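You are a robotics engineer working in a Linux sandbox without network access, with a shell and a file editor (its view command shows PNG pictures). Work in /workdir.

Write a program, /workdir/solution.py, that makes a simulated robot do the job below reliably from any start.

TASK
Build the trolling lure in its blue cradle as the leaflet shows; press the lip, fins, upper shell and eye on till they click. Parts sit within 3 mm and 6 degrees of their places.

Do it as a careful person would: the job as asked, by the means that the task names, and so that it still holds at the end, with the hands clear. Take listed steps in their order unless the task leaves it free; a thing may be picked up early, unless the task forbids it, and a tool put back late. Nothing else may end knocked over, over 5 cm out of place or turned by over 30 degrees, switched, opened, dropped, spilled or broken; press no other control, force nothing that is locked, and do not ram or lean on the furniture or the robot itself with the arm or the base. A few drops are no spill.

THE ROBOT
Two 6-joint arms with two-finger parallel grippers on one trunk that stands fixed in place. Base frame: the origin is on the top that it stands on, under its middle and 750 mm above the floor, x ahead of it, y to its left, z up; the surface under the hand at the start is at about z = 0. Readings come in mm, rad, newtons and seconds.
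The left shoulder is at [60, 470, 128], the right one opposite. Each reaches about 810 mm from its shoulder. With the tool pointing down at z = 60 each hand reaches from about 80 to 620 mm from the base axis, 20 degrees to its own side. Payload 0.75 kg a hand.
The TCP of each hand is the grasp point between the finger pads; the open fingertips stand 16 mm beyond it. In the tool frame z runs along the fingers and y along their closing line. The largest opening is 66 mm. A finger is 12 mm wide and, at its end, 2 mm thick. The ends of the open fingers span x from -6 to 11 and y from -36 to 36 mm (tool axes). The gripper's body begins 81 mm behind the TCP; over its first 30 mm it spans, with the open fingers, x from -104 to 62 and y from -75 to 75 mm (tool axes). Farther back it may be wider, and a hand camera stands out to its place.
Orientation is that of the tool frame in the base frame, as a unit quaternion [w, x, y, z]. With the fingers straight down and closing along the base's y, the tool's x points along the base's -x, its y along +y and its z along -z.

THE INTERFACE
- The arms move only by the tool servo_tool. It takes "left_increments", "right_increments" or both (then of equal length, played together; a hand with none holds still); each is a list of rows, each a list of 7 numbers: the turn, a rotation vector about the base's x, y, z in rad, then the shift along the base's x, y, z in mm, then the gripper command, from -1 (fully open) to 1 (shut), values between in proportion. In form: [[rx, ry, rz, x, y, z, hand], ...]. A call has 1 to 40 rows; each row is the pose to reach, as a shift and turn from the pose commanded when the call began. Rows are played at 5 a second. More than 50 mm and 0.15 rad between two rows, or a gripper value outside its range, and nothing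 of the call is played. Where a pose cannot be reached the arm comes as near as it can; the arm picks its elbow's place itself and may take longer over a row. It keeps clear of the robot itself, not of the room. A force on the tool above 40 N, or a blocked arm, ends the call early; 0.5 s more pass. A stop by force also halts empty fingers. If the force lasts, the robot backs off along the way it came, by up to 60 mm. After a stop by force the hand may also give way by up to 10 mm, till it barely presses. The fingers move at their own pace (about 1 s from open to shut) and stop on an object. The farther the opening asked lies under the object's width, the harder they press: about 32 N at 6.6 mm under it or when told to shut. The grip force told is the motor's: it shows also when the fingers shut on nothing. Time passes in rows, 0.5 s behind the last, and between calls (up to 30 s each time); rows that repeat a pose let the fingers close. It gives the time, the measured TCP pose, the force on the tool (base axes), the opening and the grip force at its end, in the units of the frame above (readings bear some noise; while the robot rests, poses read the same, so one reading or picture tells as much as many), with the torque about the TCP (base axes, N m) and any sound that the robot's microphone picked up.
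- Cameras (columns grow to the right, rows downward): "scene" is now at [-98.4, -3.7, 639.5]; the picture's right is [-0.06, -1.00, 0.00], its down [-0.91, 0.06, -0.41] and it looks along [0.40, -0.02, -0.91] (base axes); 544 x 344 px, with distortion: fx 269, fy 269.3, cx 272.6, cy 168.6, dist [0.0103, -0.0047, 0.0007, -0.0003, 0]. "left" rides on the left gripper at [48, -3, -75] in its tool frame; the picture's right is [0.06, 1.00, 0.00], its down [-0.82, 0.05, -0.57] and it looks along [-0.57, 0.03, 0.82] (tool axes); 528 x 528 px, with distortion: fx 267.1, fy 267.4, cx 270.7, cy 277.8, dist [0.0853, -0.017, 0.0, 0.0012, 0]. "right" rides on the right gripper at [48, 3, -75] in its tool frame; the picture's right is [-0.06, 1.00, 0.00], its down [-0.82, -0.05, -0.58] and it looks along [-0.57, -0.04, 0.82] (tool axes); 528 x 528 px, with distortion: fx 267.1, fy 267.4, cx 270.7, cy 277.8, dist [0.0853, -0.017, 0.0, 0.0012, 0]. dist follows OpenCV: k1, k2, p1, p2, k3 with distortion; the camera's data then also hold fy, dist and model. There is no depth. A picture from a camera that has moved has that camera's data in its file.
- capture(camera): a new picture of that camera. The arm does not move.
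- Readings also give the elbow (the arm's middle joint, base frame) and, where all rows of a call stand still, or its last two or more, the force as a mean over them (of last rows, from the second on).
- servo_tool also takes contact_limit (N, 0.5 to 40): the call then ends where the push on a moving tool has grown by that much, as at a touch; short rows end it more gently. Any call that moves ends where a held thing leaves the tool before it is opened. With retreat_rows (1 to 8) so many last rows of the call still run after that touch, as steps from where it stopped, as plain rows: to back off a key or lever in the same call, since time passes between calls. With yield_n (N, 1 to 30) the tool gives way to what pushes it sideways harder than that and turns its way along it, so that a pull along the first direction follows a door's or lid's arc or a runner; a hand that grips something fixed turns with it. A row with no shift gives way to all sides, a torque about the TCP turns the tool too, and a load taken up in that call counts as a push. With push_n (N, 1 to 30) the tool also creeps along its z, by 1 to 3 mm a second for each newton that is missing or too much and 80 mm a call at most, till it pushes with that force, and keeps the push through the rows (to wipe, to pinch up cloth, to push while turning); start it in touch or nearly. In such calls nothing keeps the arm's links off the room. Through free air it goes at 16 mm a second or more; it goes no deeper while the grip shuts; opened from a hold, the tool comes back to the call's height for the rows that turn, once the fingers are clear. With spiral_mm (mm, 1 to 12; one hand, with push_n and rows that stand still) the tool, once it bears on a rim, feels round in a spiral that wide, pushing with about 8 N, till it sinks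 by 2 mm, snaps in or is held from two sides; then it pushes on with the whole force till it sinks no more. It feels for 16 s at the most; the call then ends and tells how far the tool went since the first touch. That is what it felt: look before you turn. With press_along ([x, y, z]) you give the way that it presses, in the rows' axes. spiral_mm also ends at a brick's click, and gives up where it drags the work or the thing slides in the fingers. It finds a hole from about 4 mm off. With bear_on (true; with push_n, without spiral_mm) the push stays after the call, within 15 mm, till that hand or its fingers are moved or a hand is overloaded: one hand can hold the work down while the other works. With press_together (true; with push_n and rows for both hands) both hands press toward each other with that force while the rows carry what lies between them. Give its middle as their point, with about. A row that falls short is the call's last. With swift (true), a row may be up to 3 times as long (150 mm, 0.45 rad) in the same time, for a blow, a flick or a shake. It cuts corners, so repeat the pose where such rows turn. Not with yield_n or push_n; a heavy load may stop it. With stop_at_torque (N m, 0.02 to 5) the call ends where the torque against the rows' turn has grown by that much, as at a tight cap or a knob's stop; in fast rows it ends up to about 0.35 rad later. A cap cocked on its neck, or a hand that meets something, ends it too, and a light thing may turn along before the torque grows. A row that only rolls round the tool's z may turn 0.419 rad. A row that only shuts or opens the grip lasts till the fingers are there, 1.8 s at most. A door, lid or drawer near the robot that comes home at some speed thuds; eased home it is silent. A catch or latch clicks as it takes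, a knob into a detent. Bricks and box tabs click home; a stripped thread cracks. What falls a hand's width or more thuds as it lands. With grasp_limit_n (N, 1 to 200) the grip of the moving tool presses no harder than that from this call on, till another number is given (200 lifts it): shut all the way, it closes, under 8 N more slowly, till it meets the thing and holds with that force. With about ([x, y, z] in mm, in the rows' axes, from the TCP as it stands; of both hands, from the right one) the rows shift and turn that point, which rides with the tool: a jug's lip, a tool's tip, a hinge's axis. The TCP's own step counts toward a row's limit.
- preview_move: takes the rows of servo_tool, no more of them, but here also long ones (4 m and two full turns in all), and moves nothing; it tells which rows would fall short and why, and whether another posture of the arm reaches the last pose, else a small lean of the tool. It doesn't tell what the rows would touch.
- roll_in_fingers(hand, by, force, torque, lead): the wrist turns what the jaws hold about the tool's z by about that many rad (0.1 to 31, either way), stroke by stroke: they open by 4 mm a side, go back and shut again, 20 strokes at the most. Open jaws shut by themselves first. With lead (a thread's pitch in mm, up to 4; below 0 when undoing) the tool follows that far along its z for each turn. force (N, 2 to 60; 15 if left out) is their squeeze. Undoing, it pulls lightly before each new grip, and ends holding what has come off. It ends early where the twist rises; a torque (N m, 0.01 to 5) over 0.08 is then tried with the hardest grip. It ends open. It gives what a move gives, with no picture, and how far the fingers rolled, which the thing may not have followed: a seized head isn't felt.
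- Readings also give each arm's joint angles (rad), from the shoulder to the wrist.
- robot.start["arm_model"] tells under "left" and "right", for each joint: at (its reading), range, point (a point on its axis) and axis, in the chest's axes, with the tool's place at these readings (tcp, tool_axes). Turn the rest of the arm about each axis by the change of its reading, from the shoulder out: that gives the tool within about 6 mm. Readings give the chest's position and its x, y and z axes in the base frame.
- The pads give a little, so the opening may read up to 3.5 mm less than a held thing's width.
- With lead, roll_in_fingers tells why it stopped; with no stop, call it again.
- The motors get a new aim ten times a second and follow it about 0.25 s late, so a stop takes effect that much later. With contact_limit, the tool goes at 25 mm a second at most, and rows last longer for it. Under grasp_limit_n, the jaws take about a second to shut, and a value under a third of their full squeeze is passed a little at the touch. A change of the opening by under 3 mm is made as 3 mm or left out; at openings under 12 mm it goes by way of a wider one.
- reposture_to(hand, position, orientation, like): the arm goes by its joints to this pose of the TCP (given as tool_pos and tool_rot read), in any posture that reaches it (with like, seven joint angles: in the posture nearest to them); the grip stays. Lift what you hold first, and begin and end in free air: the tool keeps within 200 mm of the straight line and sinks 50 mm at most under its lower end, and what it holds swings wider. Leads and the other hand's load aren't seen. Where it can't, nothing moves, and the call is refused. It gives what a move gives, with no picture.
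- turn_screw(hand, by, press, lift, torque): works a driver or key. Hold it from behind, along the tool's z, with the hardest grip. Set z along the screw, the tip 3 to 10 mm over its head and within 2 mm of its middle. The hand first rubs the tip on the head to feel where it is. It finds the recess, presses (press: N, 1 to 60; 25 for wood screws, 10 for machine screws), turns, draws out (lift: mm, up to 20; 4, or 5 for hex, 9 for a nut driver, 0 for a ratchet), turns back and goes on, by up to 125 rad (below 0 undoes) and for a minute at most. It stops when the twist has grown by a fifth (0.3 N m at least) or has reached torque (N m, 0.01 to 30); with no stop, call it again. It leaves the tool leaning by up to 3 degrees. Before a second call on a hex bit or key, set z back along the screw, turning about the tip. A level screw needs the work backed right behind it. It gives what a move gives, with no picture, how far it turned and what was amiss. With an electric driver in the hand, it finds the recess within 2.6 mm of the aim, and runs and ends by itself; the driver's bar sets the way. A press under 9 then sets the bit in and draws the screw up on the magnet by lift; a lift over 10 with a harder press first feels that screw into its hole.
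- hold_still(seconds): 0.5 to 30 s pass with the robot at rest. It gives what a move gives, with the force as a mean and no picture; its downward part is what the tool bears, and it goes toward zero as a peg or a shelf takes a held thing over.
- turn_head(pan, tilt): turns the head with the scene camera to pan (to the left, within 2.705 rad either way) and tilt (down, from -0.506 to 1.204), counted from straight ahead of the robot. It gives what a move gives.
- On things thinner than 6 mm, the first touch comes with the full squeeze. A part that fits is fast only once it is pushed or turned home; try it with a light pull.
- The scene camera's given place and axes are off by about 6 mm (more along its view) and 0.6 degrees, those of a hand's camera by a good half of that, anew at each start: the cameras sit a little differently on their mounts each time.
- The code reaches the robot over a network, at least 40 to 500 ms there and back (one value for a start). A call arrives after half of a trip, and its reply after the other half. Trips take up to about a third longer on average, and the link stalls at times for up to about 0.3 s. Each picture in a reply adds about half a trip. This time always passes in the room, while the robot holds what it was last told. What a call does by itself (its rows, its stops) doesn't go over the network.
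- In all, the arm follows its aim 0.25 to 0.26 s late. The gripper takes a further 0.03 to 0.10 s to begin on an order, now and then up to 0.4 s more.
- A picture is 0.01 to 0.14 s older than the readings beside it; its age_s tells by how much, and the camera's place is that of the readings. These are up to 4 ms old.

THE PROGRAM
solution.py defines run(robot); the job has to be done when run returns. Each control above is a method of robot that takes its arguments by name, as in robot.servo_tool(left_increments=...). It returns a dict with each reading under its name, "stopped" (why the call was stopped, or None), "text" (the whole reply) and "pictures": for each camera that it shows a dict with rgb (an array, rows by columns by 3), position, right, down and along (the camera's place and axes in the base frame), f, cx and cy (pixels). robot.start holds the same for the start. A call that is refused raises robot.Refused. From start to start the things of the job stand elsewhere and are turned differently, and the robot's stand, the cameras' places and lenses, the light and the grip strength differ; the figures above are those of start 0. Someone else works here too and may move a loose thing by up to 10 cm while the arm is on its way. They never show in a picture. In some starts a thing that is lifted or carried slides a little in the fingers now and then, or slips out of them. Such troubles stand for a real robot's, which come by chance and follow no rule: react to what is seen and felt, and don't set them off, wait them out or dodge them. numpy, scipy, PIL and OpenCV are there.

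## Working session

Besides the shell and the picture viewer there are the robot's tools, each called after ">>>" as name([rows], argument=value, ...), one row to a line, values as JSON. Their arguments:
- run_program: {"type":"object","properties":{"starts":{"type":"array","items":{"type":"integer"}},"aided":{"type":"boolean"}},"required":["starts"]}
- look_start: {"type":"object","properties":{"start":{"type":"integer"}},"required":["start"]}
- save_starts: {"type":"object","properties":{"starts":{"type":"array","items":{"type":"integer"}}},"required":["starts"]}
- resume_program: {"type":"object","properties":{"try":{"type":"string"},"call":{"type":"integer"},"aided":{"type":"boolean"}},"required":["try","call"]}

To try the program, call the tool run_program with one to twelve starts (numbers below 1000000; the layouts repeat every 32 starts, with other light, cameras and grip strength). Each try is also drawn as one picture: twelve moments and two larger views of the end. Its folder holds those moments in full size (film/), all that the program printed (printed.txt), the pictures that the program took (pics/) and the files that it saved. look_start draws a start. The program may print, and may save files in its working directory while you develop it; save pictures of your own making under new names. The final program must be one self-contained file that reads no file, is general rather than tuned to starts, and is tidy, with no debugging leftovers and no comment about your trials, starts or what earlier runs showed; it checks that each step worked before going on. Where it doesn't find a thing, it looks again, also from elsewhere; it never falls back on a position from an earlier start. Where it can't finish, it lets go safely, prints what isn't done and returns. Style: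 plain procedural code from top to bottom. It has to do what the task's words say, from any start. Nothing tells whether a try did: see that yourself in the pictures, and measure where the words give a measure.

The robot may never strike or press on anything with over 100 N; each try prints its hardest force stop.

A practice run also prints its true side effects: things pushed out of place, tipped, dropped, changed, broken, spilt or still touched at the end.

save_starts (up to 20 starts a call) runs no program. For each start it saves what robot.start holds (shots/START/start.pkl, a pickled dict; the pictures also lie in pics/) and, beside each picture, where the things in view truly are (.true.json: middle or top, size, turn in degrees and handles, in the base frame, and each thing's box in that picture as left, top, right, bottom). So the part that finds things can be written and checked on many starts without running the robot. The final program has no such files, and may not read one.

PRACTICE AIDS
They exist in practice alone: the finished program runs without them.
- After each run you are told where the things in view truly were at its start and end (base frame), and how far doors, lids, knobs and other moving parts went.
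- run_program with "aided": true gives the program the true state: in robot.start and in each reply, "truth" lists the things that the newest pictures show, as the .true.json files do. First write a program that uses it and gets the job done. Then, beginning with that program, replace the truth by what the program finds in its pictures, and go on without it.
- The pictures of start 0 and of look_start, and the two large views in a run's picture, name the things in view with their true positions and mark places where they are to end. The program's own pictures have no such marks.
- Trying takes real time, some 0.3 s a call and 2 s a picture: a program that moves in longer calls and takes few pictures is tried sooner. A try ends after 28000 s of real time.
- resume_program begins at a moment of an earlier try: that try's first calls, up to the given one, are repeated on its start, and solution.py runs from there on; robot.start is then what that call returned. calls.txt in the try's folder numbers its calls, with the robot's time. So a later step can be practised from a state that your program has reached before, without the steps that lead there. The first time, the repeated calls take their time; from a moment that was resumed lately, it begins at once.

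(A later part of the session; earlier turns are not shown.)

```bash
cd /workdir; ls; wc -l src/*
```

```text
EL.pkl
EL2.pkl
EL3.pkl
V.pkl
__pycache__
an1.py
an2.py
an3.py
an4.py
an5.py
an6.py
an7.py
ba.py
ba2.py
ba3.py
ba4.py
build.py
dev.py
dome.pkl
e1.py
e2.py
e3.py
ed.py
exp.py
fixmark.py
geo.py
grid.pkl
harness.py
hv.py
lib.py
mont.py
old
pics
plot.py
runs
shots
sm.py
solution.py
src
start0
t1.py
t10.py
t11.py
t12.py
t13.py
t14.py
t15.py
t16.py
t17.py
t18.py
t19.py
t2.py
t20.py
t21.py
t22.py
t23.py
t24.py
t25.py
t26.py
t27.py
t28.py
t29.py
t3.py
t30.py
t31.py
t4.py
t5.py
t6.py
t7.py
t8.py
t9.py
tex.pkl
v
   85 src/a_frames.py
  249 src/b_arm.py
  280 src/c_sight.py
  172 src/d_parts.py
  216 src/e_room.py
  234 src/f_finding.py
  139 src/g_grasps.py
  234 src/h_handling.py
  119 src/i_job.py
 1728 total
```

```bash
cd /workdir; cat src/a_frames.py src/b_arm.py
```

```text
"""Builds the trolling lure in its cradle.

Lengths are in mm, angles in rad. Poses are 4 x 4 matrices in the mat's frame (origin under the
mat's middle, x away from the robot, y toward the cradle's nose, z up from the table) unless they
are called readings, which are in the robot's base frame.
"""
import cv2
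import numpy as np
from scipy.spatial import ConvexHull, cKDTree
from scipy.spatial.transform import Rotation

HANDS = ('left', 'right')
OTHER = {'left': 'right', 'right': 'left'}
UP = np.array([0.0, 0.0, 1.0])
DOWN = np.diag([-1.0, 1.0, -1.0])


# ---------------------------------------------------------------- frames

def unit(v):
    v = np.asarray(v, float)
    return v / (np.linalg.norm(v, axis=-1, keepdims=True) + 1e-12)


def spin(axis, angle):
    """Rotation matrices about x, y or z (axis 0, 1 or 2)."""
    i, j = (axis + 1) % 3, (axis + 2) % 3
    R = np.zeros(np.shape(angle) + (3, 3))
    R[..., axis, axis] = 1
    R[..., i, i] = R[..., j, j] = np.cos(angle)
    R[..., j, i] = np.sin(angle)
    R[..., i, j] = -np.sin(angle)
    return R


def turn(vector):
    vector = np.asarray(vector, float)
    return Rotation.from_rotvec(vector.reshape(-1, 3)).as_matrix().reshape(vector.shape + (3,))


def turn_vector(R):
    return Rotation.from_matrix(R.reshape(-1, 3, 3)).as_rotvec().reshape(R.shape[:-1])


def pose(place=(0, 0, 0), R=np.eye(3)):
    place = np.asarray(place, float)
    T = np.zeros(np.broadcast_shapes(place.shape[:-1], R.shape[:-2]) + (4, 4))
    T[..., :3, :3], T[..., :3, 3], T[..., 3, 3] = R, place, 1
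    return T


def inverse(T):
    return np.linalg.inv(T)


def nudged(T, step):
    """T turned by step[:3] and shifted by step[3:], both in its own axes."""
    return T @ pose(step[..., 3:], turn(step[..., :3]))


def gap(A, B):
    """The step that nudges A to B."""
    D = inverse(A) @ B
    return np.concatenate([turn_vector(D[..., :3, :3]), D[..., :3, 3]], -1)


def shifted(T, by):
    return pose(by) @ T


def carry(T, points):
    return points @ np.swapaxes(T[..., :3, :3], -1, -2) + T[..., None, :3, 3]


def displaced(T, step):
    """T turned about its own origin by step[:3] and shifted by step[3:], both in the outer axes."""
    return pose(T[..., :3, 3] + step[..., 3:], turn(step[..., :3]) @ T[..., :3, :3])


def displacement(A, B):
    return np.concatenate([turn_vector(B[..., :3, :3] @ inverse(A[..., :3, :3])), B[..., :3, 3] - A[..., :3, 3]], -1)


def box(*ranges):
    return np.stack(np.meshgrid(*ranges), -1).reshape(-1, 3).astype(float)


# ---------------------------------------------------------------- the arms

JOINT_LOW = np.array([-2.9, -1.2, 0.3, -1.5, 0.4, -2.9])
JOINT_HIGH = np.array([2.9, 1.35, 2.7, 1.5, 2.12, 2.9])
FRICTION_BAND = np.array([2.8, 18.0, 8.5, 1.5, 4.0, 1.5]) / 1000
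# The tool's own frame has the axes of the reading and its origin between the fingers' ends.
FINGER_ENDS = np.array([4.2, 0.0, 16.0])
# How far off each may be: joint zeros, sag, the base on the mat, the camera on its mount, the fingers.
CALIBRATION_SPREAD = np.array([.03] * 6 + [.015] * 3 + [.005, .005, .02, 10, 10, 2] + [.006] * 3 + [3] * 3
                              + [.7, 2, .7])
STIFFNESS = np.array([145.0, 245.0, 340.0, 55.0, 100.0, 40.0]) * 1000      # N mm per rad
POSE_NOISE = np.array([.0012] * 3 + [.2] * 3)
ARMS = {}


def read_pose(reply, hand):
    w, x, y, z = reply[hand + '_tool_rot']
    return pose(reply[hand + '_tool_pos'], Rotation.from_quat([x, y, z, w]).as_matrix())


def forward(hand, q):
    """The reading that belongs to these joint angles."""
    upper, fore, tool = ARMS[hand]['links']
    A = spin(2, q[..., 0]) @ spin(1, q[..., 1])
    B = A @ spin(1, q[..., 2])
    R = B @ spin(2, q[..., 3]) @ spin(1, q[..., 4]) @ spin(2, q[..., 5])
    return pose(ARMS[hand]['shoulder'] + upper * A[..., 2] + fore * B[..., 2] + tool * R[..., 2], R)


def backward(hand, reading):
    """The joint angles of a reading; out of reach, the elbow comes out straight."""
    upper, fore, tool = ARMS[hand]['links']
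    wrist = reading[..., :3, 3] - tool * reading[..., :3, 2] - ARMS[hand]['shoulder']
    waist = np.arctan2(wrist[..., 1], wrist[..., 0])
    bend = np.arccos(np.clip(((wrist ** 2).sum(-1) - upper ** 2 - fore ** 2) / (2 * upper * fore), -1, 1))
    lean = (np.arctan2(np.hypot(wrist[..., 0], wrist[..., 1]), wrist[..., 2])
            - np.arctan2(fore * np.sin(bend), upper + fore * np.cos(bend)))
    W = spin(1, -lean - bend) @ spin(2, -waist) @ reading[..., :3, :3]
    return np.stack([waist, lean, bend, np.arctan2(W[..., 1, 2], W[..., 0, 2]),
                     np.arccos(np.clip(W[..., 2, 2], -1, 1)), np.arctan2(W[..., 2, 1], -W[..., 2, 0])], -1)


def joint_errors(q, calibration):
    errors = calibration[..., :6] + 0 * q
    upper, fore = np.sin(q[..., 1]), np.sin(q[..., 1] + q[..., 2])
    errors[..., 1] += calibration[..., 6] * upper + calibration[..., 7] * fore
    errors[..., 2] += calibration[..., 8] * fore
    return errors


def base_pose(hand, calibration):
    """Takes the base frame to the mat's frame, with corrections about the hand's shoulder."""
    pivot = pose(ARMS[hand]['shoulder'])
    return ARMS[hand]['base'] @ nudged(pivot, calibration[..., 9:15]) @ inverse(pivot)


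def true_pose(hand, q, calibration):
    return (base_pose(hand, calibration) @ forward(hand, q + joint_errors(q, calibration))
            @ pose(FINGER_ENDS + calibration[..., 21:]))


def lens_pose(hand, q, calibration):
    return true_pose(hand, q, calibration) @ nudged(ARMS[hand]['mount'], calibration[..., 15:21])


def tool(hand):
    """Where the hand truly is."""
    return true_pose(hand, ARMS[hand]['q'], ARMS[hand]['calibration'])


def shoulder(hand):
    return (ARMS[hand]['base'] @ pose(ARMS[hand]['shoulder']))[:3, 3]


def joints_for(hand, T):
    calibration = ARMS[hand]['calibration']
    q = backward(hand, inverse(base_pose(hand, calibration)) @ T @ pose(-FINGER_ENDS - calibration[21:]))
    return q - joint_errors(q, calibration)


def joint_room(hand, T):
    """How far the joints stay from their limits at T; below zero it is out of reach."""
    q = joints_for(hand, T)
    return np.minimum(q - JOINT_LOW, JOINT_HIGH - q).min(-1)


def slopes(function, x, size):
    """The value of a function of many rows at x, and its derivatives along the last axis."""
    values = function(x + np.vstack([0 * size, np.diag(size)]))
    return values[0], np.moveaxis(values[1:] - values[0], 0, -1) / size


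def calibrate(hand):
    """Fits the arm's errors to all that its camera has told about its own place."""
    arm = ARMS[hand]
    q, seen, certainty = (np.array(column) for column in zip(*arm['sightings']))
    x = arm['calibration']
    for attempt in range(3):
        miss, J = slopes(lambda c: gap(seen, lens_pose(hand, q, c[:, None])), x, CALIBRATION_SPREAD / 100)
        surprise = np.einsum('ni,nij,nj->n', miss, certainty, miss)
        W = certainty / (1 + surprise / 12)[:, None, None] if attempt else certainty
        H = np.einsum('nia,nij,njb->ab', J, W, J, optimize=True) + np.diag(CALIBRATION_SPREAD ** -2)
        g = np.einsum('nia,nij,nj->a', J, W, miss, optimize=True) + x / CALIBRATION_SPREAD ** 2
        H[15:21, 15:21] += arm['mount certainty']
        g[15:21] += arm['mount certainty'] @ (x[15:21] - arm['mount error'])
        x = x - np.linalg.solve(H, g)
    arm['calibration'], arm['doubt'] = x, np.linalg.inv(H)


def meet_arms(robot):
    for hand in HANDS:
        model = robot.start['arm_model'][hand]
        points = np.array([model['point'][k] for k in (1, 3, 5)] + [model['tcp']])
        reading = read_pose(robot.start, hand)
        ARMS[hand] = {
            'shoulder': points[0] + robot.start['chest position'],
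            'links': np.linalg.norm(np.diff(points, axis=0), axis=1),
            'mount': inverse(reading @ pose(FINGER_ENDS)) @ picture_pose(robot.start['pictures'][hand]),
            'base': pose(), 'calibration': np.zeros(24), 'doubt': np.diag(CALIBRATION_SPREAD ** 2),
            'mount error': np.zeros(6), 'mount certainty': np.zeros((6, 6)), 'sightings': [],
            'slack': np.zeros(6), 'force': np.zeros(3), 'grip': -1.0, 'width': robot.start[hand + '_gripper_width']}
        ARMS[hand]['q'] = backward(hand, reading)


# ---------------------------------------------------------------- moving
#
# Each joint rests somewhere inside a band of friction about its command. 'slack' follows how far
# the command is ahead of the joint, so that a move can take up that play.

def note_reply(reply, hand=None, commanded=0.0):
    for side in HANDS:
        arm = ARMS[side]
        q = backward(side, read_pose(reply, side))
        arm['slack'] = arm['slack'] + (commanded if side == hand else 0) - (q - arm['q'])
        arm['q'], arm['width'] = q, reply[side + '_gripper_width']
        arm['force'] = arm['base'][:3, :3] @ reply[side + '_ft_force']
        if not touches(side):
            arm['slack'] = np.clip(arm['slack'], -FRICTION_BAND, FRICTION_BAND)
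    for part in PARTS:
        if part['hand']:
            part['pose'] = tool(part['hand']) @ part['in hand']
    return reply


def touches(hand):
    """Whether the hand bears down harder than the joints' friction can feign."""
    return ARMS[hand]['force'][2] > 5


def play(robot, hand, path, hold=1, **options):
    """Commands a path of readings, which begins at the present command."""
    arm = ARMS[hand]
    aim = arm['q'] + arm['slack']
    start = forward(hand, aim)
    path = np.concatenate([path] + [path[-1:]] * hold)
    rows = np.c_[turn_vector(path[:, :3, :3] @ start[:3, :3].T).round(5),
                 (path[:, :3, 3] - start[:3, 3]).round(3), np.full(len(path), arm['grip'])]
    reply = robot.servo_tool(**{hand + '_increments': rows.tolist()}, **options)
    note_reply(reply, hand, backward(hand, path[-1]) - aim)
    if reply['stopped']:
        arm['slack'] = np.zeros(6)
    return reply


def slide(robot, hand, by, pace=4.0, hold=1, **options):
    """Shifts the command along a line, without turning it."""
    arm = ARMS[hand]
    by = np.asarray(by, float) @ base_pose(hand, arm['calibration'])[:3, :3]
    count = int(np.clip(np.ceil(np.linalg.norm(by) / pace), 1, 40 - hold))
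    path = shifted(forward(hand, arm['q'] + arm['slack']), np.outer(np.arange(1, count + 1) / count, by))
    return play(robot, hand, path, hold, **options)


def move(robot, hand, T, pace=30.0):
    """Goes to T along a straight line, with the wrist turning the way its joints allow."""
    arm = ARMS[hand]
    goal = joints_for(hand, T)
    while True:
        aim = arm['q'] + arm['slack']
        ahead = np.clip(arm['slack'] + 3 * (goal - arm['q']), -FRICTION_BAND, FRICTION_BAND)
        ends = forward(hand, np.array([aim, goal + ahead]))
        line = ends[1, :3, 3] - ends[0, :3, 3]
        swing = turn_vector(forward(hand, np.linspace(aim, goal, 21)[1:])[:, :3, :3]
                            @ inverse(forward(hand, np.linspace(aim, goal, 21)[:-1])[:, :3, :3]))
        count = int(max(np.linalg.norm(line) / pace, 20 * np.linalg.norm(swing, axis=1).max() / 0.11)) + 2
        share = np.arange(1, count + 1) / count
        share = (share - 0.25 * np.sin(2 * np.pi * share) / (2 * np.pi))[:38, None]
        path = forward(hand, aim + share * (goal + ahead - aim))
        path[:, :3, 3] = ends[0, :3, 3] + share * line
        reply = play(robot, hand, path, 2)
        if reply['stopped'] or count <= 38:
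            return reply


def tool_slopes(hand):
    """How the tool turns and shifts with each joint."""
    arm, T = ARMS[hand], tool(hand)
    return slopes(lambda q: displacement(T, true_pose(hand, q, arm['calibration'])), arm['q'], np.full(6, 1e-4))[1]


def shift_command(hand, wanted):
    """The shift of the command that takes up the joints' play and then moves the tool as wanted."""
    J = tool_slopes(hand)
    to_joints, by = np.linalg.inv(J)[:, 3:], np.array(wanted, float)
    for _ in range(60):
        ahead = ARMS[hand]['slack'] + to_joints @ by
        by += 0.4 * (wanted - J[3:] @ (ahead - np.clip(ahead, -FRICTION_BAND, FRICTION_BAND)))
    return by


def step_to(robot, hand, place, point=(0, 0, 0)):
    """One careful step that brings a point of the tool's frame to a place nearby."""
    return slide(robot, hand, shift_command(hand, place - (tool(hand) @ pose(point))[:3, 3]), hold=2)


def settle(robot, hand, T, point=(0, 0, 0), within=0.3, angle=0.02):
    """Brings the tool from nearby to T, most exactly at one point of it; tells whether it got there."""
    for _ in range(3):
        if np.linalg.norm(gap(tool(hand), T)[:3]) > angle:
            move(robot, hand, T, 8.0)
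    place = (T @ pose(point))[:3, 3]
    for _ in range(8):
        miss = place - (tool(hand) @ pose(point))[:3, 3]
        if np.hypot(miss[0], miss[1]) < within and abs(miss[2]) < 2 * within:
            return True
        step_to(robot, hand, place, point)
    return False


def bear(robot, hand, force):
    """Shifts the command by what the joints must give for the tool to press with this force."""
    arm = ARMS[hand]
    give = 0.85 * (force + arm['force']) @ tool_slopes(hand)[3:] / STIFFNESS
    return play(robot, hand, forward(hand, arm['q'] + arm['slack'] + np.outer((0.35, 0.7, 1), give)), 3)


def rub(robot, hand, offsets):
    """Slides the tool, as it bears on something, through these offsets and back."""
    arm = ARMS[hand]
    path = np.vstack([0 * UP, offsets, 0 * UP, 0 * UP]) @ np.linalg.inv(tool_slopes(hand))[:, 3:].T
    ahead = np.minimum(FRICTION_BAND, 0.006) * np.clip(np.diff(path, axis=0) / 0.0006, -1, 1)
    return play(robot, hand, forward(hand, arm['q'] + arm['slack'] + path[1:] + ahead), 2)


def open_to(robot, hand, width):
    ARMS[hand]['grip'] = float(np.clip(1 - width / 33, -1, 1))
    return slide(robot, hand, (0, 0, 0), hold=2)
```

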